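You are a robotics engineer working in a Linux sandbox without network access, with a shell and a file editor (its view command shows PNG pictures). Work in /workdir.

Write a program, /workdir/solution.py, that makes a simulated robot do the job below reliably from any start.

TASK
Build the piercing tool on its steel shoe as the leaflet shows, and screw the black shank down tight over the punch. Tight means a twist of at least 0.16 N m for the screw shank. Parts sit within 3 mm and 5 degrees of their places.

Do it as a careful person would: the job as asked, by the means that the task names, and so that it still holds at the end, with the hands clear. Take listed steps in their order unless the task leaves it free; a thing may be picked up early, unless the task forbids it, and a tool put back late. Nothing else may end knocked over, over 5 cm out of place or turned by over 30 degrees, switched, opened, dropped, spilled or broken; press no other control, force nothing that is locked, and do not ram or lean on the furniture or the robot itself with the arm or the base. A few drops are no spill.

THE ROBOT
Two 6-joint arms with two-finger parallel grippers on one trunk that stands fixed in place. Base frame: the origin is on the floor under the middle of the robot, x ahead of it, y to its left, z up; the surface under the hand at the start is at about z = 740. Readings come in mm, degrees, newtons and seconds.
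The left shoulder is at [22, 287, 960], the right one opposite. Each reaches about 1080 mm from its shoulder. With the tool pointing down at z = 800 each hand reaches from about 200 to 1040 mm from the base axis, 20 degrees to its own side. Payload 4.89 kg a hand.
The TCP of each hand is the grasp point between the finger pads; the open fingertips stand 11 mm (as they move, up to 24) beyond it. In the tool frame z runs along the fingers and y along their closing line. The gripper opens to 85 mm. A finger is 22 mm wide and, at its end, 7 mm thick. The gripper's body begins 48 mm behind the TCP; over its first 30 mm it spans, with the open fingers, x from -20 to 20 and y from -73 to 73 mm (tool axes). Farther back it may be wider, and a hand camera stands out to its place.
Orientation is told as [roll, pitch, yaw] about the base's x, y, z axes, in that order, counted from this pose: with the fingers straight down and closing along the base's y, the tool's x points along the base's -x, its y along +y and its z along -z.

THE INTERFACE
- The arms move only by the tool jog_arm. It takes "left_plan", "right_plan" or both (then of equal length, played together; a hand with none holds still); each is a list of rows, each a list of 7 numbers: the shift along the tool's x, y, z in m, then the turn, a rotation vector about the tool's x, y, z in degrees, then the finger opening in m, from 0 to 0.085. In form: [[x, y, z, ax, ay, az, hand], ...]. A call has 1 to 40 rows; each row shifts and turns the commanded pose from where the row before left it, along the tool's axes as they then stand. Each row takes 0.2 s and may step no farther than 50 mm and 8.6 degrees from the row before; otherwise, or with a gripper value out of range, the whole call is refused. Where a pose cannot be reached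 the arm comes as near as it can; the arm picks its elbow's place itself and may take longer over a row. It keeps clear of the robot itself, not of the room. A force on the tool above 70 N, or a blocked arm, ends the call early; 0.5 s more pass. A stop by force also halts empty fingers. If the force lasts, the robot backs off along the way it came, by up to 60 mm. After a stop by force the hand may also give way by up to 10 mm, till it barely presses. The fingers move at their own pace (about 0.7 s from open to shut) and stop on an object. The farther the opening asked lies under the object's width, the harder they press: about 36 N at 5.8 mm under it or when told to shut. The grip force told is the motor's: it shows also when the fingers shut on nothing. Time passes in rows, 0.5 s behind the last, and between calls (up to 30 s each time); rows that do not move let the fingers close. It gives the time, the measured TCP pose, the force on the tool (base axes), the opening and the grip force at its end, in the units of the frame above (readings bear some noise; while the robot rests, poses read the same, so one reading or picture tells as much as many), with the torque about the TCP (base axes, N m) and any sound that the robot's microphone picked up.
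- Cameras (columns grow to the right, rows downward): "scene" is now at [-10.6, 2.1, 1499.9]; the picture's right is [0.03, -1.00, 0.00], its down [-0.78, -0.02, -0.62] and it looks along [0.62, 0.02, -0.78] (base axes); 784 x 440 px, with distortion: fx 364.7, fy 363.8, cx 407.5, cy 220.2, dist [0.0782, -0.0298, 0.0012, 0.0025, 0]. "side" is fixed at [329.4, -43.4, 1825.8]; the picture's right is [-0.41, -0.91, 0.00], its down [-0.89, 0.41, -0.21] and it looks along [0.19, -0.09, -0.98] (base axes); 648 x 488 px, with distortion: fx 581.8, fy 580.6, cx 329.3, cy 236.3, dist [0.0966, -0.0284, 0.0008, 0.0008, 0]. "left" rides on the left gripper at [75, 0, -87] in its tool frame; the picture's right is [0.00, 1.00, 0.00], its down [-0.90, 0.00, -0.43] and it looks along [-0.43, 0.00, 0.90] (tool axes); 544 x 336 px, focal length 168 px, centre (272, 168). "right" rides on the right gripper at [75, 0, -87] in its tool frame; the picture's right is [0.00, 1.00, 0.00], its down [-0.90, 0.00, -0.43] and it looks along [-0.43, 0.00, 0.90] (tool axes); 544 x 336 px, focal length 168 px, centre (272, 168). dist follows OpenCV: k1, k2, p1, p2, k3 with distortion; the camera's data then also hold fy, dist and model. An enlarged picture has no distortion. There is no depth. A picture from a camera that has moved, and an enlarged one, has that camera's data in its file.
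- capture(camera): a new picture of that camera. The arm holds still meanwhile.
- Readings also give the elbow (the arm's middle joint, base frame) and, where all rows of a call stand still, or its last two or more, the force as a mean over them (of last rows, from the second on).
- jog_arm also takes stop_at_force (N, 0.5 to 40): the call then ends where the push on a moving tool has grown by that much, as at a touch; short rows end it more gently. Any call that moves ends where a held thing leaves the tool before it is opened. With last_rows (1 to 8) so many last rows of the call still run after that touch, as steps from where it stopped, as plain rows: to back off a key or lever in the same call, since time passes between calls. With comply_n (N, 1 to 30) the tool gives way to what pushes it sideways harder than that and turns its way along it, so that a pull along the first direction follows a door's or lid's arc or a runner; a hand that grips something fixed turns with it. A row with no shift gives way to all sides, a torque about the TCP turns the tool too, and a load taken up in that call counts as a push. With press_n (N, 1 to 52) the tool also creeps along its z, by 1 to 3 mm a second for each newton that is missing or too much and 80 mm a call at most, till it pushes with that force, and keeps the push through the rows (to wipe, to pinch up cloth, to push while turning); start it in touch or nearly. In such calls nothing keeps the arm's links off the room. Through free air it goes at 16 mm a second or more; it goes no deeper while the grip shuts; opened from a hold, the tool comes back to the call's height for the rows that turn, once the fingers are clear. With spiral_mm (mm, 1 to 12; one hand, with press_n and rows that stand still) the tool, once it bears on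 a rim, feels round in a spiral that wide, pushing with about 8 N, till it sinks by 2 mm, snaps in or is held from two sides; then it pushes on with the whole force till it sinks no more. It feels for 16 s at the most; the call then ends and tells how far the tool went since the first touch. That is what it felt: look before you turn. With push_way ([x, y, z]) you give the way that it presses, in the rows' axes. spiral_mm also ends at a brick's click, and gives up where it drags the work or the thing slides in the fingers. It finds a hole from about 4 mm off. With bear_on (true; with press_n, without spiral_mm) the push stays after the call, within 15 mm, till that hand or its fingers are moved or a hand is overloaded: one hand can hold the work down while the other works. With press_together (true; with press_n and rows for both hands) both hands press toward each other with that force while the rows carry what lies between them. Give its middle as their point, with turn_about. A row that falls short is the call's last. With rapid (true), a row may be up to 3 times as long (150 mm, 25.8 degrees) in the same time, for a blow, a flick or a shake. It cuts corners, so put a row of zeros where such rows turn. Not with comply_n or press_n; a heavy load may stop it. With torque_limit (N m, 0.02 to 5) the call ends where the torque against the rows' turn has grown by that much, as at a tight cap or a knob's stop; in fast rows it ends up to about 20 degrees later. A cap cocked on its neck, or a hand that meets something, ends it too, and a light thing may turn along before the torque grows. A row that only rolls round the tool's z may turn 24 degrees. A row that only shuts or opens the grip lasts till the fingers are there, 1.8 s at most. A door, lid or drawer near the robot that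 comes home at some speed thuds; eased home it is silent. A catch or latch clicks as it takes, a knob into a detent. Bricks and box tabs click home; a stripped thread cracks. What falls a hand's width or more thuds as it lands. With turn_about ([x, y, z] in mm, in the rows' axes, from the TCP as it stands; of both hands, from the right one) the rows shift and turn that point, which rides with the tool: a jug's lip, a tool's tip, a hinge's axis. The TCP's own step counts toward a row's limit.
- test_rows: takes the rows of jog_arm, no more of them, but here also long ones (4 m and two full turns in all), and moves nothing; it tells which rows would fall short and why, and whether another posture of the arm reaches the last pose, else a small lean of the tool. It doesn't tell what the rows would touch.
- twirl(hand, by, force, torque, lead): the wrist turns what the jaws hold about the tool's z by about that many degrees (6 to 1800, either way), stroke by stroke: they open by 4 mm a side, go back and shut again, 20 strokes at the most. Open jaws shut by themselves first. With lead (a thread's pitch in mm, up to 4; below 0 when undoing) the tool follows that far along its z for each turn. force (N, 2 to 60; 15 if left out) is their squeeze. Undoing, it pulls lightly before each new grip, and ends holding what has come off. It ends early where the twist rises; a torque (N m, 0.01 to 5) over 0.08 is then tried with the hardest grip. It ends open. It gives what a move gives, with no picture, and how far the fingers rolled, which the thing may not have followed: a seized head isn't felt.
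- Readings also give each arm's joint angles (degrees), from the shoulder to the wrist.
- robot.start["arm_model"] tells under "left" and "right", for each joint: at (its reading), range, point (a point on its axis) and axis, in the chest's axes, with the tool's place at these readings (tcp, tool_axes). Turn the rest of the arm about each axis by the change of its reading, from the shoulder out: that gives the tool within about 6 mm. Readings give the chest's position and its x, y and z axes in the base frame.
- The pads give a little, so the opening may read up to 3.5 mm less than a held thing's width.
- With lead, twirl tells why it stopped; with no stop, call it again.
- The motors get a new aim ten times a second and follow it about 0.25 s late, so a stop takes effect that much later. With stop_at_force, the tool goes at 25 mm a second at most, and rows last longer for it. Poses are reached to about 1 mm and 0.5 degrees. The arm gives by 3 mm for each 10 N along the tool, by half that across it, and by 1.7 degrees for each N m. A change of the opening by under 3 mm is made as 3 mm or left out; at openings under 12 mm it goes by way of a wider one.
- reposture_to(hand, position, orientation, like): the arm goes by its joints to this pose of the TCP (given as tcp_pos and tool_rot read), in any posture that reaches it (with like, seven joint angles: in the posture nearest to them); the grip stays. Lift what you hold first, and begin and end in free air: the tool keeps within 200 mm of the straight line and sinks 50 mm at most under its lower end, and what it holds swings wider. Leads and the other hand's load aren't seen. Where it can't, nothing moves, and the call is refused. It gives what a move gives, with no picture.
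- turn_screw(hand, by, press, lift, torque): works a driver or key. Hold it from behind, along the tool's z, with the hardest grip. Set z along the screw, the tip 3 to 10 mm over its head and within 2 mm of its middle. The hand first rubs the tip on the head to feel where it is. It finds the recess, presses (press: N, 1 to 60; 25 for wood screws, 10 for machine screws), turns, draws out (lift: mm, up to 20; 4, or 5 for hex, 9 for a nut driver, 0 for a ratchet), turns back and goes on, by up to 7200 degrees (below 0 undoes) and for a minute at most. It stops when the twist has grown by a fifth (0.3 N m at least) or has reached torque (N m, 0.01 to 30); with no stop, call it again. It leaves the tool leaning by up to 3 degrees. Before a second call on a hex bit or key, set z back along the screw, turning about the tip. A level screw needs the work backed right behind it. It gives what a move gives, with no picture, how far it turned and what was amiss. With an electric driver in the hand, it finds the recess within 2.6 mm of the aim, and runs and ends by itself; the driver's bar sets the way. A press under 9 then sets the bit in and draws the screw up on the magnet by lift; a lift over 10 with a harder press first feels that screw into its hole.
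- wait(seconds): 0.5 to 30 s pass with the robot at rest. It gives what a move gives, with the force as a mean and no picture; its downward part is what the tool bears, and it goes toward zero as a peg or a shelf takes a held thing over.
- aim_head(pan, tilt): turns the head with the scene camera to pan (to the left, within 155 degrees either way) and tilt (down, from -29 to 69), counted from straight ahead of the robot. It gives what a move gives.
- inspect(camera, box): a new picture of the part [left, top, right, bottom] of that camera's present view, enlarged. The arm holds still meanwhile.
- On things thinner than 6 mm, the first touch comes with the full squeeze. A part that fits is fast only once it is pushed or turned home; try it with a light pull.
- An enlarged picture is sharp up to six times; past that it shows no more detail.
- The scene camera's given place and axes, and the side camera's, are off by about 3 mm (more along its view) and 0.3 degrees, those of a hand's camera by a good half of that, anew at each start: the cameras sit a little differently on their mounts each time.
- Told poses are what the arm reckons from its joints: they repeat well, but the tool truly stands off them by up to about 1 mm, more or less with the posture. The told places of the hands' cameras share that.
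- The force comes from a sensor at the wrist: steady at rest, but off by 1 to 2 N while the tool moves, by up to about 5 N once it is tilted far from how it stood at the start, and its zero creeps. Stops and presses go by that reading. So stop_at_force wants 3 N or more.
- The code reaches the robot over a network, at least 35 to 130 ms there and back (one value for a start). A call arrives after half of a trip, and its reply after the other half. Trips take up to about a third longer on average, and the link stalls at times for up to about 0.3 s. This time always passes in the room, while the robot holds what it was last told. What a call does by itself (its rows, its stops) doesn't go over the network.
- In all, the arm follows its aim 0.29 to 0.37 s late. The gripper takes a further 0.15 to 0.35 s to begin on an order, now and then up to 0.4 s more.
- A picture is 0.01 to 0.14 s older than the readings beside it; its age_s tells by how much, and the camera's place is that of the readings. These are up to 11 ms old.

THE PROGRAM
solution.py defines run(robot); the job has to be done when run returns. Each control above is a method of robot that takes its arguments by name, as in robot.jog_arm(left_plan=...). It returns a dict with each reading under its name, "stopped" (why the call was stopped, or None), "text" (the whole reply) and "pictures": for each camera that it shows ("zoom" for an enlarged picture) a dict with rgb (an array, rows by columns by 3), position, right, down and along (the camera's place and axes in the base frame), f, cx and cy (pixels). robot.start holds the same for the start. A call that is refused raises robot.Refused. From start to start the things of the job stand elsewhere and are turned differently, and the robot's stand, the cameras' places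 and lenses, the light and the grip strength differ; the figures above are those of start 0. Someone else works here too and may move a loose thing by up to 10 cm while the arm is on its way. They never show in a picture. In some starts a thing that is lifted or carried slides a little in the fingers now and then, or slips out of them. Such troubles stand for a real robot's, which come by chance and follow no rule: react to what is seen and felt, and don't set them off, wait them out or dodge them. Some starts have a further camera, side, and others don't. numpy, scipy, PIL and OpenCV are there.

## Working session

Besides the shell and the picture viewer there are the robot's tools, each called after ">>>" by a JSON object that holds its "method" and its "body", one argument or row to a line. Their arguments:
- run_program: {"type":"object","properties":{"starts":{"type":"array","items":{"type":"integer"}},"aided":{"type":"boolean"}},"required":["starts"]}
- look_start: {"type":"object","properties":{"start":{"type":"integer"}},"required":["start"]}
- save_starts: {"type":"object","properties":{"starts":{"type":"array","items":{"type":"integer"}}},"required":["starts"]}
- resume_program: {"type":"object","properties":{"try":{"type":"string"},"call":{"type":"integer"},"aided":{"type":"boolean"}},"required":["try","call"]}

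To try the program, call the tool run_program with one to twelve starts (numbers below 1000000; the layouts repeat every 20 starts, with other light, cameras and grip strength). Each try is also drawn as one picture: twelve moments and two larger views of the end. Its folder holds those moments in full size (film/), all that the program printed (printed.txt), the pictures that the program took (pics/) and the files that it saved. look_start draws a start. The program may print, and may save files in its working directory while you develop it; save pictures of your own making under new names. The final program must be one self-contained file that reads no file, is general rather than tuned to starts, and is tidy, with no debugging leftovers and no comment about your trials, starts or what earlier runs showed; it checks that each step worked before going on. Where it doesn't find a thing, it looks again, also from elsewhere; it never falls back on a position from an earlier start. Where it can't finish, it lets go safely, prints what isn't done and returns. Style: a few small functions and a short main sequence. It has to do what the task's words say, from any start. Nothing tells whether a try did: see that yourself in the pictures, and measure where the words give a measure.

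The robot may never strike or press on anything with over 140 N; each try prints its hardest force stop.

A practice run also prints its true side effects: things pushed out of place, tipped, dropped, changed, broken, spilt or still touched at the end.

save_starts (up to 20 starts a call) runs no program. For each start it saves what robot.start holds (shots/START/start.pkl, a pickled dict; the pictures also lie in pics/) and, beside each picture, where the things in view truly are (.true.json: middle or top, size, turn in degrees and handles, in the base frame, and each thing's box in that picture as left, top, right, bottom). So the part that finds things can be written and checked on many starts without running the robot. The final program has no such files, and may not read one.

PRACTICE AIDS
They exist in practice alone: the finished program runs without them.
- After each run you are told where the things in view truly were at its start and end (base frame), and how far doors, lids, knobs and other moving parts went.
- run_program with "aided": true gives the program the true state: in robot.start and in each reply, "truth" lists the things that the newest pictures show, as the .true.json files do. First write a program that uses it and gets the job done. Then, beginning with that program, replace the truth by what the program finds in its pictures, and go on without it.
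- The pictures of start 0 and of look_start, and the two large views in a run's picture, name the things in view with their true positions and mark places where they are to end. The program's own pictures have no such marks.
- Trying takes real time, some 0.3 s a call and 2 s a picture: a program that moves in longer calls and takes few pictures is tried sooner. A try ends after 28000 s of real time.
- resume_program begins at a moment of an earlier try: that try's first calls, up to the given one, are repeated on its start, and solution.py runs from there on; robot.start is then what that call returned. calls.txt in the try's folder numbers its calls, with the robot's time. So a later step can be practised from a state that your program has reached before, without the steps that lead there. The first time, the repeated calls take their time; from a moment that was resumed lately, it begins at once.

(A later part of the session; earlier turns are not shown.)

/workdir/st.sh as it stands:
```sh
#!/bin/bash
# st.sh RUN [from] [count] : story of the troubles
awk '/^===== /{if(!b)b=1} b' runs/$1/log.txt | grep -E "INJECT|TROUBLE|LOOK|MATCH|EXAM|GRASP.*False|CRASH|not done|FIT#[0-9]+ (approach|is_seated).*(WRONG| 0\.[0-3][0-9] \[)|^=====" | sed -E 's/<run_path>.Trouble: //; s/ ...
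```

>>> {"method": "run_program", "body": {
  "starts": [2,12,14,8],
  "aided": true
}}

```text
start 2: the program ran to its end; ended at 1872 s after 915 calls; force stops 0; side effects: none; picture: runs/021_start2/film.png
truly, at the start (base frame, mm): die button middle [706.0, -178.0, 752.0], turned 15.0 degrees; stop pin middle [644.0, 183.0, 775.0], turned -102.0 degrees; stripper plate middle [453.0, 131.0, 746.0], turned 55.0 degrees; guide pillar middle [671.0, 306.0, 802.0], turned -102.0 degrees; die spring middle [498.0, 300.0, 756.0], turned 23.0 degrees; guide bush middle [455.0, -147.0, 751.0], turned -154.0 degrees; guide pillar middle [662.0, 265.0, 802.0], turned -102.0 degrees; die spring middle [556.0, 102.0, 756.0], turned 141.0 degrees; guide bush middle [575.0, -166.0, 751.0], turned 21.0 degrees; punch plate middle [680.0, -341.0, 751.0], turned -174.0 degrees; piercing punch middle [653.0, 224.0, 783.0], turned -102.0 degrees; screw shank middle [556.0, -239.0, 757.0], turned -173.0 degrees; leaflet middle [878.0, -39.0, 873.0], turned -92.0 degrees; barrel nut middle [625.0, -485.0, 768.0], turned -90.0 degrees; pillar block middle [658.0, 244.0, 755.0], turned -102.0 degrees; die shoe middle [585.0, -25.0, 753.0], turned -90.0 degrees
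truly, at the end (base frame, mm): die button middle [585.0, -25.0, 767.0], turned 17.0 degrees; stop pin middle [616.0, -51.0, 766.0], turned 125.0 degrees; stripper plate middle [585.0, -25.0, 785.0], turned 91.0 degrees; guide pillar middle [585.0, -80.0, 802.0], turned -103.0 degrees; die spring middle [585.0, 30.0, 807.0], turned 21.0 degrees; guide bush middle [585.0, 31.0, 836.0], turned -144.0 degrees; guide pillar middle [585.0, 30.0, 802.0], turned 121.0 degrees; die spring middle [585.0, -80.0, 807.0], turned 133.0 degrees; guide bush middle [586.0, -79.0, 835.0], turned 18.0 degrees; punch plate middle [585.0, -24.0, 834.0], turned -90.0 degrees; piercing punch middle [585.0, -25.0, 820.0], turned 33.0 degrees; screw shank middle [585.0, -24.0, 861.0], turned -36.0 degrees; core pin middle [515.0, 689.0, 779.0], turned -90.0 degrees; scrap tray middle [530.0, -895.0, 754.0], turned -90.0 degrees; clamp ring middle [415.0, 755.0, 748.0], turned -70.0 degrees; new punch middle [635.0, -871.0, 790.0], turned -90.0 degrees
6 troubles; []

start 12: the program ran to its end; ended at 6205 s after 2558 calls; force stops 0; side effects: none; picture: runs/021_start12/film.png
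truly, at the start (base frame, mm): die button middle [663.0, 248.0, 752.0], turned 172.0 degrees; stop pin middle [754.0, 259.0, 775.0], turned -121.0 degrees; stripper plate middle [791.0, 129.0, 746.0], turned 76.0 degrees; guide pillar middle [819.0, 367.0, 802.0], turned -121.0 degrees; die spring middle [573.0, 185.0, 756.0], turned 140.0 degrees; guide bush middle [624.0, -75.0, 751.0], turned 134.0 degrees; guide pillar middle [798.0, 331.0, 802.0], turned -121.0 degrees; die spring middle [495.0, 110.0, 756.0], turned 20.0 degrees; guide bush middle [778.0, -4.0, 751.0], turned 110.0 degrees; punch plate middle [701.0, -220.0, 751.0], turned 4.0 degrees; piercing punch middle [776.0, 295.0, 783.0], turned -121.0 degrees; screw shank middle [813.0, -102.0, 757.0], turned -112.0 degrees; die shoe middle [685.0, 75.0, 753.0], turned -90.0 degrees; barrel nut middle [725.0, -385.0, 768.0], turned -90.0 degrees; stripper spring middle [635.0, -395.0, 752.0], turned -90.0 degrees; pillar block middle [787.0, 313.0, 755.0], turned -121.0 degrees
truly, at the end (base frame, mm): die button middle [681.0, 75.0, 767.0], turned 93.0 degrees; stop pin middle [712.0, 49.0, 766.0], turned -97.0 degrees; stripper plate middle [681.0, 75.0, 785.0], turned -89.0 degrees; guide pillar middle [681.0, 130.0, 802.0], turned 77.0 degrees; die spring middle [682.0, 20.0, 807.0], turned 139.0 degrees; guide bush middle [712.0, 122.0, 777.0], turned 12.0 degrees; guide pillar middle [682.0, 20.0, 801.0], turned 58.0 degrees; die spring middle [681.0, 130.0, 807.0], turned 23.0 degrees; guide bush middle [470.0, -27.0, 751.0], turned 44.0 degrees; punch plate middle [685.0, 75.0, 834.0], turned 90.0 degrees; piercing punch middle [538.0, 88.0, 746.0], turned -142.0 degrees; screw shank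 middle [813.0, -102.0, 757.0], turned -112.0 degrees; core pin middle [615.0, 789.0, 779.0], turned -90.0 degrees; pin block middle [615.0, 810.0, 753.0], turned -90.0 degrees; scrap tray middle [630.0, -795.0, 754.0], turned -90.0 degrees; chipped punch middle [735.0, -819.0, 790.0], turned -90.0 degrees
24 troubles; ['not done: bush, bush, punch, shank']

start 14: the program ran to its end; ended at 6296 s after 2003 calls; force stops 0; side effects: none; picture: runs/021_start14/film.png
truly, at the start (base frame, mm): die button middle [626.0, 237.0, 752.0], turned -60.0 degrees; stop pin middle [653.0, 30.0, 775.0], turned -106.0 degrees; stripper plate middle [494.0, 147.0, 746.0], turned 128.0 degrees; guide pillar middle [687.0, 152.0, 802.0], turned -106.0 degrees; die spring middle [715.0, 311.0, 756.0], turned 168.0 degrees; guide bush middle [785.0, 24.0, 751.0], turned -50.0 degrees; guide pillar middle [676.0, 111.0, 802.0], turned -106.0 degrees; die spring middle [553.0, -75.0, 756.0], turned 2.0 degrees; guide bush middle [491.0, -426.0, 751.0], turned 149.0 degrees; punch plate middle [647.0, -344.0, 751.0], turned 57.0 degrees; piercing punch middle [664.0, 71.0, 783.0], turned -106.0 degrees; screw shank middle [770.0, -383.0, 757.0], turned 143.0 degrees; die shoe middle [635.0, -125.0, 753.0], turned -90.0 degrees; pillar block middle [670.0, 91.0, 755.0], turned -106.0 degrees; leaflet middle [942.0, -83.0, 873.0], turned -89.0 degrees; core pin middle [565.0, 589.0, 779.0], turned -90.0 degrees
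truly, at the end (base frame, mm): die button middle [635.0, -125.0, 767.0], turned -130.0 degrees; stop pin middle [666.0, -151.0, 766.0], turned 47.0 degrees; stripper plate middle [494.0, 147.0, 746.0], turned 128.0 degrees; guide pillar middle [635.0, -180.0, 801.0], turned 123.0 degrees; die spring middle [715.0, 311.0, 756.0], turned 168.0 degrees; guide bush middle [741.0, -24.0, 751.0], turned -96.0 degrees; guide pillar middle [787.0, 124.0, 748.0], turned 66.0 degrees; die spring middle [553.0, -75.0, 756.0], turned 2.0 degrees; guide bush middle [429.0, -381.0, 751.0], turned 70.0 degrees; punch plate middle [647.0, -344.0, 751.0], turned 57.0 degrees; piercing punch middle [609.0, 100.0, 776.0], turned 174.0 degrees; screw shank middle [770.0, -383.0, 757.0], turned 143.0 degrees; scrap tray middle [580.0, -995.0, 754.0], turned -90.0 degrees; clamp ring middle [465.0, 655.0, 748.0], turned -70.0 degrees; new punch middle [685.0, -971.0, 790.0], turned -90.0 degrees; punch collar middle [585.0, -665.0, 747.0], turned -90.0 degrees
11 troubles; ['not done: pillar, stripper, spring, spring, plate, bush, bush, punch, shank']

start 8: the program ran to its end; ended at 4457 s after 1792 calls; force stops 6, the hardest at 84 N; side effects: none; picture: runs/021_start8/film.png
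truly, at the start (base frame, mm): die button middle [801.0, -209.0, 752.0], turned -73.0 degrees; stop pin middle [798.0, 91.0, 775.0], turned -95.0 degrees; stripper plate middle [547.0, 21.0, 746.0], turned -179.0 degrees; guide pillar middle [809.0, 217.0, 802.0], turned -95.0 degrees; die spring middle [611.0, 293.0, 756.0], turned 15.0 degrees; guide bush middle [838.0, -35.0, 751.0], turned -53.0 degrees; guide pillar middle [805.0, 175.0, 802.0], turned -95.0 degrees; die spring middle [650.0, 141.0, 756.0], turned 90.0 degrees; guide bush middle [833.0, -273.0, 751.0], turned 140.0 degrees; punch plate middle [622.0, -257.0, 751.0], turned -166.0 degrees; piercing punch middle [802.0, 133.0, 783.0], turned -95.0 degrees; screw shank middle [521.0, -115.0, 757.0], turned -144.0 degrees; pillar block middle [804.0, 154.0, 755.0], turned -95.0 degrees; die shoe middle [685.0, -75.0, 753.0], turned -90.0 degrees; stripper spring middle [635.0, -545.0, 752.0], turned -90.0 degrees; barrel nut middle [725.0, -535.0, 768.0], turned -90.0 degrees
truly, at the end (base frame, mm): die button middle [685.0, -75.0, 767.0], turned -104.0 degrees; stop pin middle [716.0, -101.0, 766.0], turned 64.0 degrees; stripper plate middle [547.0, 21.0, 746.0], turned -179.0 degrees; guide pillar middle [497.0, 180.0, 748.0], turned 0.0 degrees; die spring middle [611.0, 293.0, 756.0], turned 15.0 degrees; guide bush middle [828.0, -37.0, 751.0], turned -65.0 degrees; guide pillar middle [410.0, -207.0, 796.0], turned 12.0 degrees; die spring middle [650.0, 141.0, 756.0], turned 90.0 degrees; guide bush middle [691.0, -133.0, 777.0], turned 69.0 degrees; punch plate middle [622.0, -257.0, 751.0], turned -166.0 degrees; piercing punch middle [855.0, 8.0, 746.0], turned 37.0 degrees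; screw shank middle [521.0, -115.0, 757.0], turned -144.0 degrees; flanged casing middle [515.0, 830.0, 757.0], turned -90.0 degrees; clamp ring middle [515.0, 705.0, 748.0], turned -70.0 degrees; scrap tray middle [630.0, -945.0, 754.0], turned -90.0 degrees; core pin middle [615.0, 639.0, 779.0], turned -90.0 degrees
11 troubles; ['not done: pillar, pillar, stripper, spring, spring, plate, bush, bush, punch, shank']
```

```bash
cd /workdir; for s in 2 12; do echo ---$s; ./st.sh 021_start$s 1 900 | grep -v "LOOK\|MATCH\|EXAM.* no " | sed -E 's/ err=.*tilt=([0-9]+)( WRONG)?.*/ (\1)\2/; s/ rest / r/; s/ direct False//' | cut -c1-100 | head -75; done
```

```text
---2
===== pin #110
 EXAM#147 spring YES 0.83 [550 118 756] tilt 0 (0)
 EXAM#156 pillar YES 0.45 [646 83 748] tilt 90 (90)
 EXAM#165 pillar YES 0.35 [647 180 778] tilt 90 (90)
 EXAM#203 bush YES 0.90 [ 504 -177 752] tilt 0 (0)
 EXAM#212 bush YES 0.89 [ 450 -113 752] tilt 180 (180)
 EXAM#221 shank YES 0.74 [ 557 -238 757] tilt 102 (102)
 EXAM#257 pin YES 0.80 [562 -55 770] tilt 90 (90)
 EXAM#275 punch YES 0.71 [749 -31 746] tilt 87 (87)
 GRASP pin tilt 90 hand [563 -42 793 -94 -28 0] r0 width 10 gap 24
===== pillar #335
 GRASP pillar tilt 90 hand [659 79 768 -14 28 0] r90 width 16 gap 30
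===== pillar #355
 GRASP pillar tilt 90 hand [ 376 -231 768 -90 -28 0] r0 width 16 gap 30
===== pillar #394
 GRASP pillar tilt 90 hand [638 180 798 21 -28 0] r0 width 16 gap 30
TROUBLE the arm was stopped on its way
===== pillar #413
 EXAM#450 pillar YES 0.60 [502 280 748] tilt 90 (90)
 GRASP pillar tilt 90 hand [561 272 766 -8 0 0] r90 width 16 gap 30
===== pillar #467
 GRASP pillar tilt 90 hand [381 261 768 90 -28 0] r0 width 16 gap 30
TROUBLE the arm was stopped on its way
===== pillar #480
 EXAM#508 pillar YES 0.57 [379 216 748] tilt 90 (90)
 GRASP pillar tilt 90 hand [380 208 768 89 -28 0] r0 width 16 gap 30
===== bush #666
 GRASP bush tilt 180 hand [ 458 -125 762 -56 62 0] r90 width 30 gap 44
===== bush #683
 GRASP bush tilt 90 hand [ 410 -132 768 90 -28 0] r0 width 30 gap 44
TROUBLE the arm was stopped on its way
===== bush #696
 EXAM#724 bush YES 0.79 [ 420 -118 754] tilt 73 (73)
 GRASP bush tilt 73 hand [ 414 -123 769 43 -11 0] r0 width 30 gap 44
===== punch #764
 GRASP punch tilt 87 hand [ 764 -17 768 -137 28 0] r87 width 14 gap 21
TROUBLE the fingers met something at the punch
===== punch #772
 EXAM#800 punch YES 0.70 [748 -31 746] tilt 87 (87)
 GRASP punch tilt 87 hand [ 764 -17 768 -136 28 0] r87 width 14 gap 21
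===== punch #817
 GRASP punch tilt 87 hand [410 6 768 -89 -25 0] r0 width 14 gap 28
===== shank #856
 GRASP shank tilt 102 hand [ 555 -239 769 7 -40 0] r0 width 36 gap 50
---12
===== pin #115
 EXAM#143 bush YES 0.89 [694 99 776] tilt 180 (180)
 EXAM#152 bush YES 0.78 [620 86 755] tilt 73 (73)
 EXAM#170 pillar YES 0.41 [644 43 765] tilt 86 (90) WRONG
 EXAM#197 punch YES 0.66 [539 87 746] tilt 87 (87)
 EXAM#269 pillar YES 0.65 [882 256 748] tilt 90 (90)
 EXAM#287 pin YES 0.42 [718 49 755] tilt 0 (90) WRONG
===== pin #294
 EXAM#313 punch YES 0.66 [539 87 746] tilt 87 (87)
 EXAM#331 pin YES 0.76 [670 196 745] tilt 90 (90)
 GRASP pin tilt 90 hand [660 203 768 -37 -28 0] r0 width 10 gap 24
===== button #372
TROUBLE the button has slipped out of the fingers
===== button #385
 EXAM#404 punch YES 0.64 [539 87 746] tilt 87 (87)
 EXAM#422 button YES 0.90 [663 246 752] tilt 0 (0)
 FIT#454 is_seated button 0.32 [684.9 74. 755.1] tilt 0 yaw 90.1 moved=[-0.4 0.1 0.1] (55) WRONG
TROUBLE the button is not in its seat
===== button #464
 EXAM#483 bush YES 0.86 [696 109 776] tilt 180 (180)
 EXAM#492 punch YES 0.66 [539 87 746] tilt 87 (87)
 EXAM#537 button YES 0.78 [686 71 774] tilt 54 (55)
 GRASP button tilt 54 hand [685 70 792 92 8 0] r0 width 27 gap 41
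===== button #554
TROUBLE the arm was stopped on its way
===== button #569
 EXAM#588 punch YES 0.67 [539 87 746] tilt 87 (87)
 EXAM#633 button YES 0.89 [670 56 777] tilt 0 (0)
===== pillar #661
 EXAM#680 punch YES 0.65 [539 87 746] tilt 87 (87)
 EXAM#725 pillar YES 0.68 [801 374 778] tilt 90 (90)
===== pillar #734
 EXAM#753 punch YES 0.66 [539 87 746] tilt 87 (87)
 EXAM#771 pillar YES 0.60 [854 207 748] tilt 90 (90)
 GRASP pillar tilt 90 hand [855 214 768 -92 -28 0] r0 width 16 gap 30
===== pillar #809
 GRASP pillar tilt 90 hand [797 367 798 58 -28 0] r0 width 16 gap 30
TROUBLE the arm was stopped on its way
===== pillar #822
 EXAM#841 punch YES 0.67 [539 87 746] tilt 87 (87)
 EXAM#859 pillar YES 0.65 [582 273 748] tilt 90 (90)
 GRASP pillar tilt 90 hand [580 266 768 72 -28 0] r0 width 16 gap 30
TROUBLE the arm was stopped on its way
===== pillar #872
 EXAM#891 punch YES 0.65 [539 87 746] tilt 87 (87)
 EXAM#909 pillar YES 0.71 [524 235 748] tilt 90 (90)
 GRASP pillar tilt 90 hand [525 243 768 -98 -28 0] r0 width 16 gap 30
TROUBLE the arm was stopped on its way
===== pillar #922
 EXAM#941 punch YES 0.66 [539 87 746] tilt 87 (87)
 EXAM#959 pillar YES 0.76 [481 277 748] tilt 90 (90)
 GRASP pillar tilt 90 hand [473 278 768 -11 -28 0] r0 width 16 gap 30
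===== stripper #998
TROUBLE the stripper does not go in
===== stripper #1053
 EXAM#1072 punch YES 0.66 [539 87 746] tilt 87 (87)
 EXAM#1092 stripper YES 0.87 [531 -90 746] tilt 0 (0)
 EXAM#1128 stripper YES 0.59 [683 72 790] tilt 7 (8)
TROUBLE the stripper is not in its seat
===== stripper #1129
 EXAM#1157 punch YES 0.66 [539 87 746] tilt 87 (87)
 EXAM#1175 stripper YES 0.60 [683 72 791] tilt 7 (8)
 EXAM#1298 stripper YES 0.58 [684 73 789] tilt 7 (9)
TROUBLE the stripper is not in its seat
===== stripper #1299
 EXAM#1318 punch YES 0.66 [539 87 746] tilt 87 (87)
 EXAM#1336 stripper YES 0.58 [684 73 790] tilt 7 (9)
 FIT#1459 is_seated stripper 0.33 [682.8 73.6 779.3] tilt 0 yaw -89.9 moved=[-2.5 -0.3 0.3] (8)
 EXAM#1468 stripper YES 0.60 [681 73 789] tilt 9 (8)
TROUBLE the stripper is not in its seat
===== stripper #1469
 EXAM#1488 punch YES 0.66 [539 87 746] tilt 87 (87)
 EXAM#1506 stripper YES 0.59 [680 73 790] tilt 7 (8)
TROUBLE the stripper does not go in
===== stripper #1640
```

```bash
cd /workdir && ls && wc -l src/* && cat mk.sh st.sh && ls runs | tail -20
```

```text
__pycache__
dev
lg.sh
mk.sh
mont.py
pics
runs
shots
solution.py
src
st.sh
start0
tab.py
  218 src/a_shapes.py
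  198 src/b_vision.py
   92 src/c_arm.py
  141 src/d_cell.py
  295 src/e_work.py
  205 src/f_find.py
 1149 total
#!/bin/bash
# mk.sh            -> final file
# mk.sh dev [DROPS] [KINDS] [WHERE] [SAVE] -> with the practice harness
cd /workdir
cat src/a_shapes.py src/b_vision.py src/c_arm.py src/d_cell.py src/f_find.py src/e_work.py > solution.py
if [ "$1" = dev ]; then
  echo "_DROPS=${2:-0}; _DROP_KINDS='${3:-pin button pillar stripper spring plate bush punch shank}'.split(); _DROP_IN=tuple('${4:-travel>move}'.split()); _SAVE=${5:-0}; _RESUME=${RESUME:-None}; _SEED=${SEED:-0}" >> solution.py
  cat dev/harness.py >> solution.py
fi
python3 -m py_compile solution.py && wc -l solution.py
#!/bin/bash
# st.sh RUN [from] [count] : story of the troubles
awk '/^===== /{if(!b)b=1} b' runs/$1/log.txt | grep -E "INJECT|TROUBLE|LOOK|MATCH|EXAM|GRASP.*False|CRASH|not done|FIT#[0-9]+ (approach|is_seated).*(WRONG| 0\.[0-3][0-9] \[)|^=====" | sed -E 's/<run_path>.Trouble: //; s/ +/ /g' | awk '/^=====/{h=$0;next} {if(h){print h;h=""} print}' | tail -n +${2:-1} | head -${3:-40} | cut -c1-165
018_start30
018_start31
018_start32
018_start43
019_start1
019_start12
019_start14
019_start17
019_start2
019_start4
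019_start6
019_start8
020_start30
020_start31
020_start32
020_start43
021_start12
021_start14
021_start2
021_start8
```

```bash
cd /workdir && cat src/a_shapes.py src/b_vision.py
```

```text
"""Builds the piercing tool on its steel shoe and screws the shank down tight.

Lengths are in mm, angles in degrees, poses are 4 x 4 matrices in the base frame.
A hand's frame has z up along the fingers, y along their closing line and the camera at -x.
"""
import itertools
from collections import Counter

import cv2
import numpy as np
from numpy.lib.stride_tricks import sliding_window_view
from numpy.linalg import inv, norm
from scipy.ndimage import map_coordinates, maximum_filter
from scipy.optimize import minimize
from scipy.spatial import KDTree
from scipy.spatial.transform import Rotation

TABLE = 740.0


# ---------------------------------------------------------------- poses

def pose(x=0.0, y=0.0, z=0.0, yaw=0.0, pitch=0.0, roll=0.0):
    T = np.eye(4)
    if yaw or pitch or roll:
        T[:3, :3] = Rotation.from_euler("ZYX", [yaw, pitch, roll], degrees=True).as_matrix()
    T[:3, 3] = x, y, z
    return T


def numbers(T):
    return np.r_[T[:3, 3], Rotation.from_matrix(T[:3, :3]).as_euler("ZYX", degrees=True)]


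def carry(T, points):
    return points @ T[:3, :3].T + T[:3, 3]


def raised(T, height):
    return pose(z=height) @ T


def tilt(T):
    return np.degrees(np.arccos(np.clip(T[2, 2], -1, 1)))


def grid(*spans, step=2.0):
    return np.array(list(itertools.product(*[np.arange(-(n // step), n // step + 1) * step for n in spans])))


def bearing(vector):
    return np.degrees(np.arctan2(vector[1], vector[0]))


# ---------------------------------------------------------------- parts

def ring(r, z, x=0.0, y=0.0):
    """An edge is a row of points, each followed by its step along the edge."""
    a = np.linspace(0, 2 * np.pi, int(16 + 2 * r), endpoint=False)
    u, v = r * np.cos(a), r * np.sin(a)
    return np.c_[x + u, y + v, z + 0 * a, -v * a[1], u * a[1], 0 * a]


def line(a, b):
    points = np.linspace(a, b, int(12 + norm(np.subtract(b, a)) / 6))
    return np.c_[points[1:-1], np.diff(points[1:], axis=0)]


def bore(r, z, x=0.0, y=0.0):
    return np.r_[ring(r + 1, z, x, y), ring(r, z - np.sign(z - 1), x, y)]


def outline(x, y, z):
    corners = [(x, y, z), (-x, y, z), (-x, -y, z), (x, -y, z)]
    return np.vstack([line(corners[i - 1], corners[i]) for i in range(4)])


# least and most log(red / blue), and most log(brightness / that of the surroundings)
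STEEL, BLACK, BLUE, GOLD, ANY = (-.35, .65, 9), (-.4, .6, -.25), (-9, -.3, 9), (.4, 9, 9), (-9, 9, 9)


class Shape:
    """A thing as it stands upright, with its foot at the origin.

    marks: its edges; hull: points on its surface; depth: how far below its top it is gripped;
    hold: how far above its foot it is gripped to stand it up; laid: its tilt as it is laid out.
    """
    flat, two_way, lying = False, False, 0

    def __init__(self, height, marks, surface, colour=STEEL, depth=0, hold=15, laid=0):
        self.height, self.mid, self.marks = height, np.array([0, 0, height / 2]), np.vstack(marks)
        self.hull = np.vstack([self.marks[:, :3], surface])
        self.colour, self.depth, self.hold, self.laid = colour, depth, hold, laid
        self.radius = norm(self.hull - self.mid, axis=1).max()

    def resting(self, turn):
        """Its pose on the plane z = 0, with its middle over the origin."""
        T = turn @ pose(*-self.mid)
        return raised(T, -carry(T, self.hull)[:, 2].min())

    def edges(self, eye):
        """The edges and outlines that show from an eye in its own frame."""
        return self.marks


class Round(Shape):
    """A stack of cylinders (radius, from, to); lying is its tilt when it lies, core the axis of the thickest."""

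    def __init__(self, height, stack, marks, lying=90, **more):
        hoops = [ring(r, z)[:, :3] for r, a, b in stack for z in np.linspace(a, b, int(b - a) // 8 + 2)]
        super().__init__(height, marks, np.vstack(hoops), **more)
        self.stack, self.lying, self.two_way = stack, lying, len(stack) == 1
        self.core = np.array([(0, 0, z) for z in np.arange(*max(stack)[1:])])

    def turns(self, fineness, as_laid=False):
        """Its attitudes, in steps that move its far ends by about that many mm."""
        step, most = np.degrees(fineness / self.radius), 90 if self.two_way else 180
        pitches = [self.laid] if as_laid else np.linspace(0, most, int(most / step) + 2)
        return [pose(yaw=yaw, pitch=pitch) for pitch in pitches
                for yaw in np.arange(0, 360, step / (abs(np.sin(np.radians(pitch))) + 1e-9))]

    def edges(self, eye):
        edges = [self.marks]
        for r, z0, z1 in self.stack:
            edges += [ring(r, z0), ring(r, z1)]
            if norm(eye[:2]) > r:
                for a in np.radians(bearing(eye)) + np.arccos(r / norm(eye[:2])) * np.array([-1, 1]):
                    edges.append(line(*[(r * np.cos(a), r * np.sin(a), z) for z in (z0, z1)]))
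        edges = np.vstack(edges)
        sight = eye - edges[:, :3]
        rays = edges[:, :3] + np.geomspace(1, 50, 12)[:, None, None] * sight / norm(sight, axis=1)[:, None]
        radius, z = np.hypot(rays[..., 0], rays[..., 1]), rays[..., 2]
        hidden = np.any([(radius < r - .1) & (z > z0) & (z < z1) for r, z0, z1 in self.stack], axis=(0, 1))
        return edges[~hidden]


class Slab(Shape):
    """A box that reaches x and y to either side, with bores (radius, x, y), and more edges above and below."""
    flat = True

    def __init__(self, x, y, height, bores, above=(), below=(), **more):
        self.half, self.two_way = np.array([x, y]), not above
        self.rims = [outline(x, y, z) for z in (0, height)]
        holes = [[bore(r, z, *place) for r, *place in bores] for z in (0, height)]
        self.underside = np.vstack([self.rims[0], *holes[0], *below])
        self.corners = np.vstack([line((a, b, 0), (a, b, height)) for a in (-x, x) for b in (-y, y)])
        surface = np.r_[grid(x, y, 0, step=12) + (0, 0, height), self.rims[0][:, :3]]
        super().__init__(height, [self.rims[1], *holes[1], *above], surface, **more)

    def turns(self, fineness, as_laid=False):
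        step = np.degrees(fineness / self.radius)
        rolls = np.linspace(0, 180 if self.two_way else 360, 4 * int(90 / step / 10 + .5) // (1 + self.two_way) + 1)[:-1]
        leans = [(0, 0)] if as_laid else itertools.product(np.linspace(0, 90, int(30 / step) + 1), rolls)
        return [pose(0, 0, 0, yaw, pitch, roll) for pitch, roll in leans
                for yaw in np.arange(0, 360, step / max(.3, np.cos(np.radians(pitch))))]

    def edges(self, eye):
        facing = np.cross(eye - self.rims[0][:, :3], self.rims[0][:, 3:])[:, 2] > 70
        edges = [self.underside if eye[2] < -20 else self.rims[0][facing],
                 self.marks if eye[2] > self.height + 20 else self.rims[1][facing]]
        if abs(eye[2]) < norm(eye) / 3:
            edges.append(self.corners[(self.corners[:, :2] * eye[:2] > self.half ** 2).any(1)])
        return np.vstack(edges)


SHAPES = {
    "leaflet": Shape(0, [line((0, -210, 0), (0, 210, 0))] + [line((0, y, 0), (30, y, 60)) for y in (-210, 210)],
                     [(x, y, 2 * x) for x in range(0, 140, 7) for y in range(-210, 211, 6)]),
    "shoe": Slab(49.5, 87.5, 25, [(13.85, 0, 0), (8.25, 0, 55), (8.25, 0, -55), (5.25, 31, -26)]),
    "block": Slab(90.5, 27.5, 30, [(8.6, -63, 0), (8.6, -21, 0), (4.6, 21, 0), (5.6, 63, 0)], colour=ANY),
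    "stripper": Slab(69.5, 18.5, 12, [(8.4, -55, 0), (8.4, 55, 0), (4.5, 0, 0)], depth=9.5),
    "plate": Slab(73.5, 21.5, 14, [(11.25, -55, 0), (11.25, 55, 0)], [ring(12.5, 21), ring(11.5, 22), bore(4.25, 22)],
                  [bore(4.25, 0)], depth=11.5),
    "pin": Round(30, [(5, .8, 29.2)], [ring(4.2, 0), ring(4.2, 30)], colour=BLACK, depth=11),
    "button": Round(24, [(13.5, .8, 23.2)], [ring(12.7, 0), ring(12.7, 24), bore(4.25, 0), bore(4.25, 24)], depth=11),
    "pillar": Round(113, [(8, 1.5, 111.5)], [ring(6.5, 0), ring(6.5, 113)], depth=26, hold=53),
    "spring": Round(32, [(15, 0, 32)], [ring(8.5, 0), ring(8.5, 32)], colour=BLUE, depth=18, hold=17),
    "bush": Round(23, [(11, .8, 13), (15, 13, 22.2)], [ring(10.2, 0), ring(14.2, 23), bore(8.3, 0), bore(8.3, 23)],
                  colour=GOLD, depth=9, hold=17),
    "punch": Round(74, [(4, .5, 62), (7, 62, 73.2)], [ring(6.2, 74)], 87, colour=GOLD, depth=11, hold=63),
    "shank": Round(48, [(18, 1, 21), (12.5, 22, 46)], [ring(10.5, 48), ring(12.5, 0)], 102,
                   colour=BLACK, depth=40, hold=16, laid=102.1),
}


class Thing:
    """A shape at a pose; below the height rim it is hidden in a hole."""

    def __init__(self, kind, T, rim=0.0):
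        self.kind, self.shape, self.T, self.rim = kind, SHAPES[kind], T, rim
        self.mid = carry(T, self.shape.mid)

    def at(self, T):
        return Thing(self.kind, T, self.rim)

    def shifted(self, by):
        return self.at(pose(*by) @ self.T)

    def hull(self):
        return carry(self.T, self.shape.hull)

    def edges(self, view):
        edges = self.shape.edges(carry(inv(self.T), view.eye))
        return edges[carry(self.T, edges[:, :3])[:, 2] > self.rim]

    def distance(self, other):
        """How far their middles are apart, and up to 10 mm more for how their axes differ."""
        a, b = self.T[:3, 2], other.T[:3, 2]
        return norm(self.mid - other.mid) + 5 * min(norm(a - b), norm(a + b) if self.shape.two_way else 2)

    def alike(self):
        """Its poses that look the same; of a round thing that leans, those in which its y axis is level."""
        ways = [self.T, self.T @ pose(z=self.shape.height, pitch=180)][:1 + self.shape.two_way]
        if self.shape.flat or abs(self.T[2, 2]) > .995:
            return [self.at(T @ pose(yaw=yaw)) for T in ways for yaw in range(0, 360, 180 if self.shape.flat else 15)]
        return [self.at(T @ pose(yaw=bearing(T[2]) + yaw)) for T in ways for yaw in (0, 180)]



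# ---------------------------------------------------------------- vision

SCATTER = np.random.default_rng(0).uniform(-1, 1, (3000, 6)) * np.linspace(0, 1, 3000)[:, None] ** .25


def edge_strength(tensor, du, dv):
    """How much more the picture changes across the direction (du, dv) than along it."""
    a, b, c = tensor
    across = np.maximum(a * dv * dv - 2 * b * du * dv + c * du * du, 0)
    along = np.maximum(a + c - across, 0)
    return np.log((np.sqrt(across) + .012) / (np.sqrt(along) + .012))


def sample(image, uv):
    u, v = np.rint(uv).astype(int).clip(0, np.subtract(image.shape[1::-1], 1)).T
    return image[v, u]


class View:
    """A picture and its pinhole camera; fix corrects the camera's told pose."""

    def __init__(self, picture, fix=np.eye(4)):
        self.rgb, self.f = picture["rgb"], picture["f"]
        self.centre = np.array([picture["cx"], picture["cy"]]) - .5
        self.told, self.tensors = np.eye(4), {}
        self.told[:3] = np.transpose([picture[key] for key in ("right", "down", "along", "position")])
        self.correct(fix)

    def correct(self, fix):
        T = self.told @ fix
        self.axes, self.eye = T[:3, :3], T[:3, 3]

    def pixels(self, points):
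        local = (points - self.eye) @ self.axes
        return local[..., :2] / local[..., 2:] * self.f + self.centre

    def project(self, edges, T):
        """Pixels, directions and shares in the whole length of edges, for one pose or for many."""
        turn, shift = np.swapaxes(T[..., :3, :3], -1, -2), T[..., None, :3, 3]
        uv = self.pixels(edges[:, :3] @ turn + shift)
        way = np.moveaxis(self.pixels((edges[:, :3] + edges[:, 3:]) @ turn + shift) - uv, -1, 0)
        length = np.hypot(*way)
        return np.moveaxis(uv, -1, 0), way / length, length / length.sum(-1, keepdims=True)

    def tensor(self, blur):
        """Products of gradients; stressing hue and sharpness keeps shadows and highlights out of them."""
        if blur not in self.tensors:
            image = np.log(self.rgb.astype(np.float32) + 20)
            image = 3 * image - 2 * image.mean(2, keepdims=True)
            image = cv2.GaussianBlur(image, (0, 0), blur) - cv2.GaussianBlur(image, (0, 0), 3 * blur)
            gu, gv = (cv2.Sobel(image, -1, *order) * blur / 8 for order in ((1, 0), (0, 1)))
            self.tensors[blur] = [(gu * gu).mean(2), (gu * gv).mean(2), (gv * gv).mean(2)]
        return self.tensors[blur]

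    def strengths(self, uv, way, blur):
        """About 0 for each edge point that the picture does not show, and 1 to 2 for the others."""
        return edge_strength([map_coordinates(layer, uv[::-1], order=1) for layer in self.tensor(blur)], *way)

    def support(self, edges, T, blur):
        uv, way, share = self.project(edges, T)
        return (self.strengths(uv, way, blur) * share).sum(-1)

    def score(self, thing, blur=1.0, mask=None):
        """The share of a thing's edges that show: halfway from its mean to that in the weakest direction."""
        (uv, way, share), ways = self.project(thing.edges(self), thing.T), np.arange(6) * np.pi / 6
        weights = share * (np.c_[np.cos(ways), np.sin(ways)] @ way) ** 2
        kept = weights if mask is None else weights * sample(mask, uv.T)
        shown = kept @ np.tanh(self.strengths(uv, way, blur))
        whole = np.maximum(kept.sum(1), .8 * weights.sum(1) + 1e-9)
        return (shown.sum() / whole.sum() + (shown / whole).min()) / 2

    def has_colour(self, thing):
        uv = self.pixels(carry(thing.T, thing.edges(self)[:, :3]))
        *inner, outer = (sample(self.rgb, k * uv + (1 - k) * uv.mean(0)) for k in (.4, .6, .8, 1.7))
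        inside, outside = np.log(np.mean(inner, (0, 1)) + 5), np.log(np.median(outer, 0) + 5)
        bluest, reddest, lightest = thing.shape.colour
        return bluest < inside[0] - inside[2] < reddest and (inside - outside).mean() < lightest


def fit(views, thing, span, pivot=None, stiff=0.0):
    """Moves a thing onto its edges in the pictures; gives it with its score.

    span: how far it may go in x, y, z, yaw, pitch and roll of the pivot's frame.
    """
    pivot = pose(*thing.mid) if pivot is None else pivot
    free = np.flatnonzero(span)
    span, rest = np.take(span, free), inv(pivot) @ thing.T

    def moved(offsets):
        full = np.zeros((len(offsets), 6))
        full[:, free] = offsets
        D = np.tile(np.eye(4), (len(full), 1, 1))
        D[:, :3, :3], D[:, :3, 3] = Rotation.from_euler("ZYX", full[:, 3:], degrees=True).as_matrix(), full[:, :3]
        return pivot @ D @ rest

    def costs(offsets, edges, blur):
        T = moved(offsets)
        shown = np.mean([view.support(e, T, blur) for view, e in zip(views, edges)], 0)
        return stiff * np.log1p(offsets ** 2).sum(1) - shown

    def cost_and_slope(q, edges, blur):
        c = costs(q + np.r_[[0 * q], np.eye(len(q)) * .02, np.eye(len(q)) * -.02], edges, blur)
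        return c[0], (c[1:len(q) + 1] - c[len(q) + 1:]) / .04

    coarse = round(max(1., .6 * views[0].f / norm(thing.mid - views[0].eye)), 1)
    starts = grid(*span, step=1.5) if len(span) < 4 else span * SCATTER[:, free]
    q = starts[np.argmin(costs(starts, [thing.edges(view) for view in views], coarse))]
    for blur in sorted({coarse, max(1., coarse / 2), 1.}, reverse=True):
        edges = [thing.at(moved([q])[0]).edges(view) for view in views]
        q = minimize(cost_and_slope, q, (edges, blur), "L-BFGS-B", True, bounds=np.c_[-span - 1, span + 1],
                     options={"maxiter": 25}).x
    thing = thing.at(moved([q])[0])
    return thing, np.mean([view.score(thing) for view in views])


class Map(View):
    """Pictures from one place, redrawn as one that looks straight down, 1 mm a pixel on the table."""

    def __init__(self, views, low, high):
        eye, corner = views[0].eye, np.subtract(low, 200)
        x, y = np.mgrid[corner[0]:high[0] + 250, corner[1]:high[1] + 200]
        rgba = np.zeros((*x.shape, 4), np.uint8)
        for view in views:
            uv = view.pixels(np.dstack([x, y, np.full(x.shape, TABLE)])).astype(np.float32)
            cv2.remap(cv2.cvtColor(view.rgb, cv2.COLOR_RGB2RGBA), uv, None, cv2.INTER_LINEAR, rgba,
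                      cv2.BORDER_TRANSPARENT)
        cy, cx = eye[:2] - corner + .5
        super().__init__(dict(rgb=rgba[..., :3], f=eye[2] - TABLE, cx=cx, cy=cy, position=eye,
                              right=(0, 1, 0), down=(1, 0, 0), along=(0, 0, -1)))
        self.low, self.high, self.open = low, high, np.ones(x.shape, np.uint8)
        self.layers = np.tanh([edge_strength(self.tensor(1.6), np.cos(a), np.sin(a))
                               for a in np.arange(12, dtype=np.float32) * np.pi / 12])
        self.keep(cv2.erode(rgba[..., 3] // 255, np.ones((9, 9))))

    def keep(self, mask):
        """Leaves only the edges within a mask to be searched."""
        self.open *= mask
        self.layers *= mask

    def keep_changes(self, before):
        """Leaves only what differs from an earlier map, or was hidden there."""
        now, then = (cv2.GaussianBlur(np.log(m.rgb.astype(np.float32) + 20), (0, 0), 1.5) for m in (self, before))
        changed = (abs(now - then).max(2) > .08) | (before.open == 0)
        self.keep(cv2.dilate(changed.astype(np.uint8), np.ones((7, 7))))

    def hide(self, *things):
        mask = np.ones_like(self.open)
        for thing in things:
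            if thing.shape.flat:
                for u, v in self.project(thing.edges(self), thing.T)[0].T.astype(int):
                    cv2.circle(mask, (u, v), 3, 0, -1)
            else:
                border = cv2.convexHull(self.pixels(thing.hull()).astype(np.int32))
                cv2.fillConvexPoly(mask, border, 0)
                cv2.polylines(mask, [border], True, 0, 3)
        self.keep(mask)

    def busiest(self):
        """The places where most edges are left, as points a little over the table."""
        edges = cv2.GaussianBlur(self.layers.max(0).clip(0) ** 2, (0, 0), 10)
        peaks = sorted(np.argwhere((edges == maximum_filter(edges, 60)) & (edges > .015)), key=lambda p: -edges[tuple(p)])
        return [self.eye[:2] + (peak - self.centre[::-1]) * (1 - 15 / self.f) for peak in peaks]

    def matcher(self, point, shifts):
        """A function that tells how well a thing at this point matches when it is moved by each of the shifts."""
        steps = np.rint(self.pixels(point + shifts) - self.pixels(point)).astype(int)[:, ::-1]
        first = steps.min(0)
        windows = sliding_window_view(self.layers, np.ptp(steps, axis=0) + 1, axis=(1, 2))[..., ::2, ::2]

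        def matches(thing):
            uv, way, share = self.project(thing.edges(self), thing.T)
            (u, v), (du, dv) = np.take([uv, way], np.searchsorted(np.cumsum(share), np.arange(.01, 1, .02)), -1)
            way = np.rint(np.arctan2(dv, du) * 12 / np.pi).astype(int) % 12
            corner = np.clip(np.rint([v, u]).T.astype(int) + first, 0, np.subtract(windows.shape[1:3], 1))
            return windows[(way, *corner.T)].mean(0)[tuple((steps - first).T // 2)]
        return matches


def search(charts, kind, turns, points, shifts):
    """Likely poses of a kind of thing: turned in any of these ways, with its middle near one of the points."""
    found = []
    for point in points:
        matchers = [chart.matcher(point, shifts) for chart in charts]
        for turn in turns:
            thing = Thing(kind, pose(*point) @ turn @ pose(*-SHAPES[kind].mid))
            scores = sum(matches(thing) for matches in matchers)
            found.append((scores.max(), thing.shifted(shifts[scores.argmax()])))
    found = [thing for _, thing in sorted(found, key=lambda pair: -pair[0])[:500]]
    return sorted(found, key=lambda thing: -sum(chart.score(thing, 1.6, chart.open) for chart in charts))


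def scan(chart, kind):
    """Likely poses of a kind of thing that lies anywhere on a map as it is laid out."""
    shape = SHAPES[kind]
    level = TABLE + carry(shape.resting(pose(pitch=shape.laid)), shape.mid)[2]
    points = itertools.product(*[np.arange(a + 40, b + 30, 80) for a, b in zip(chart.low, chart.high)], [level])
    return search([chart], kind, shape.turns(3.5, as_laid=True), np.array(list(points)), grid(40, 40, 0))
```

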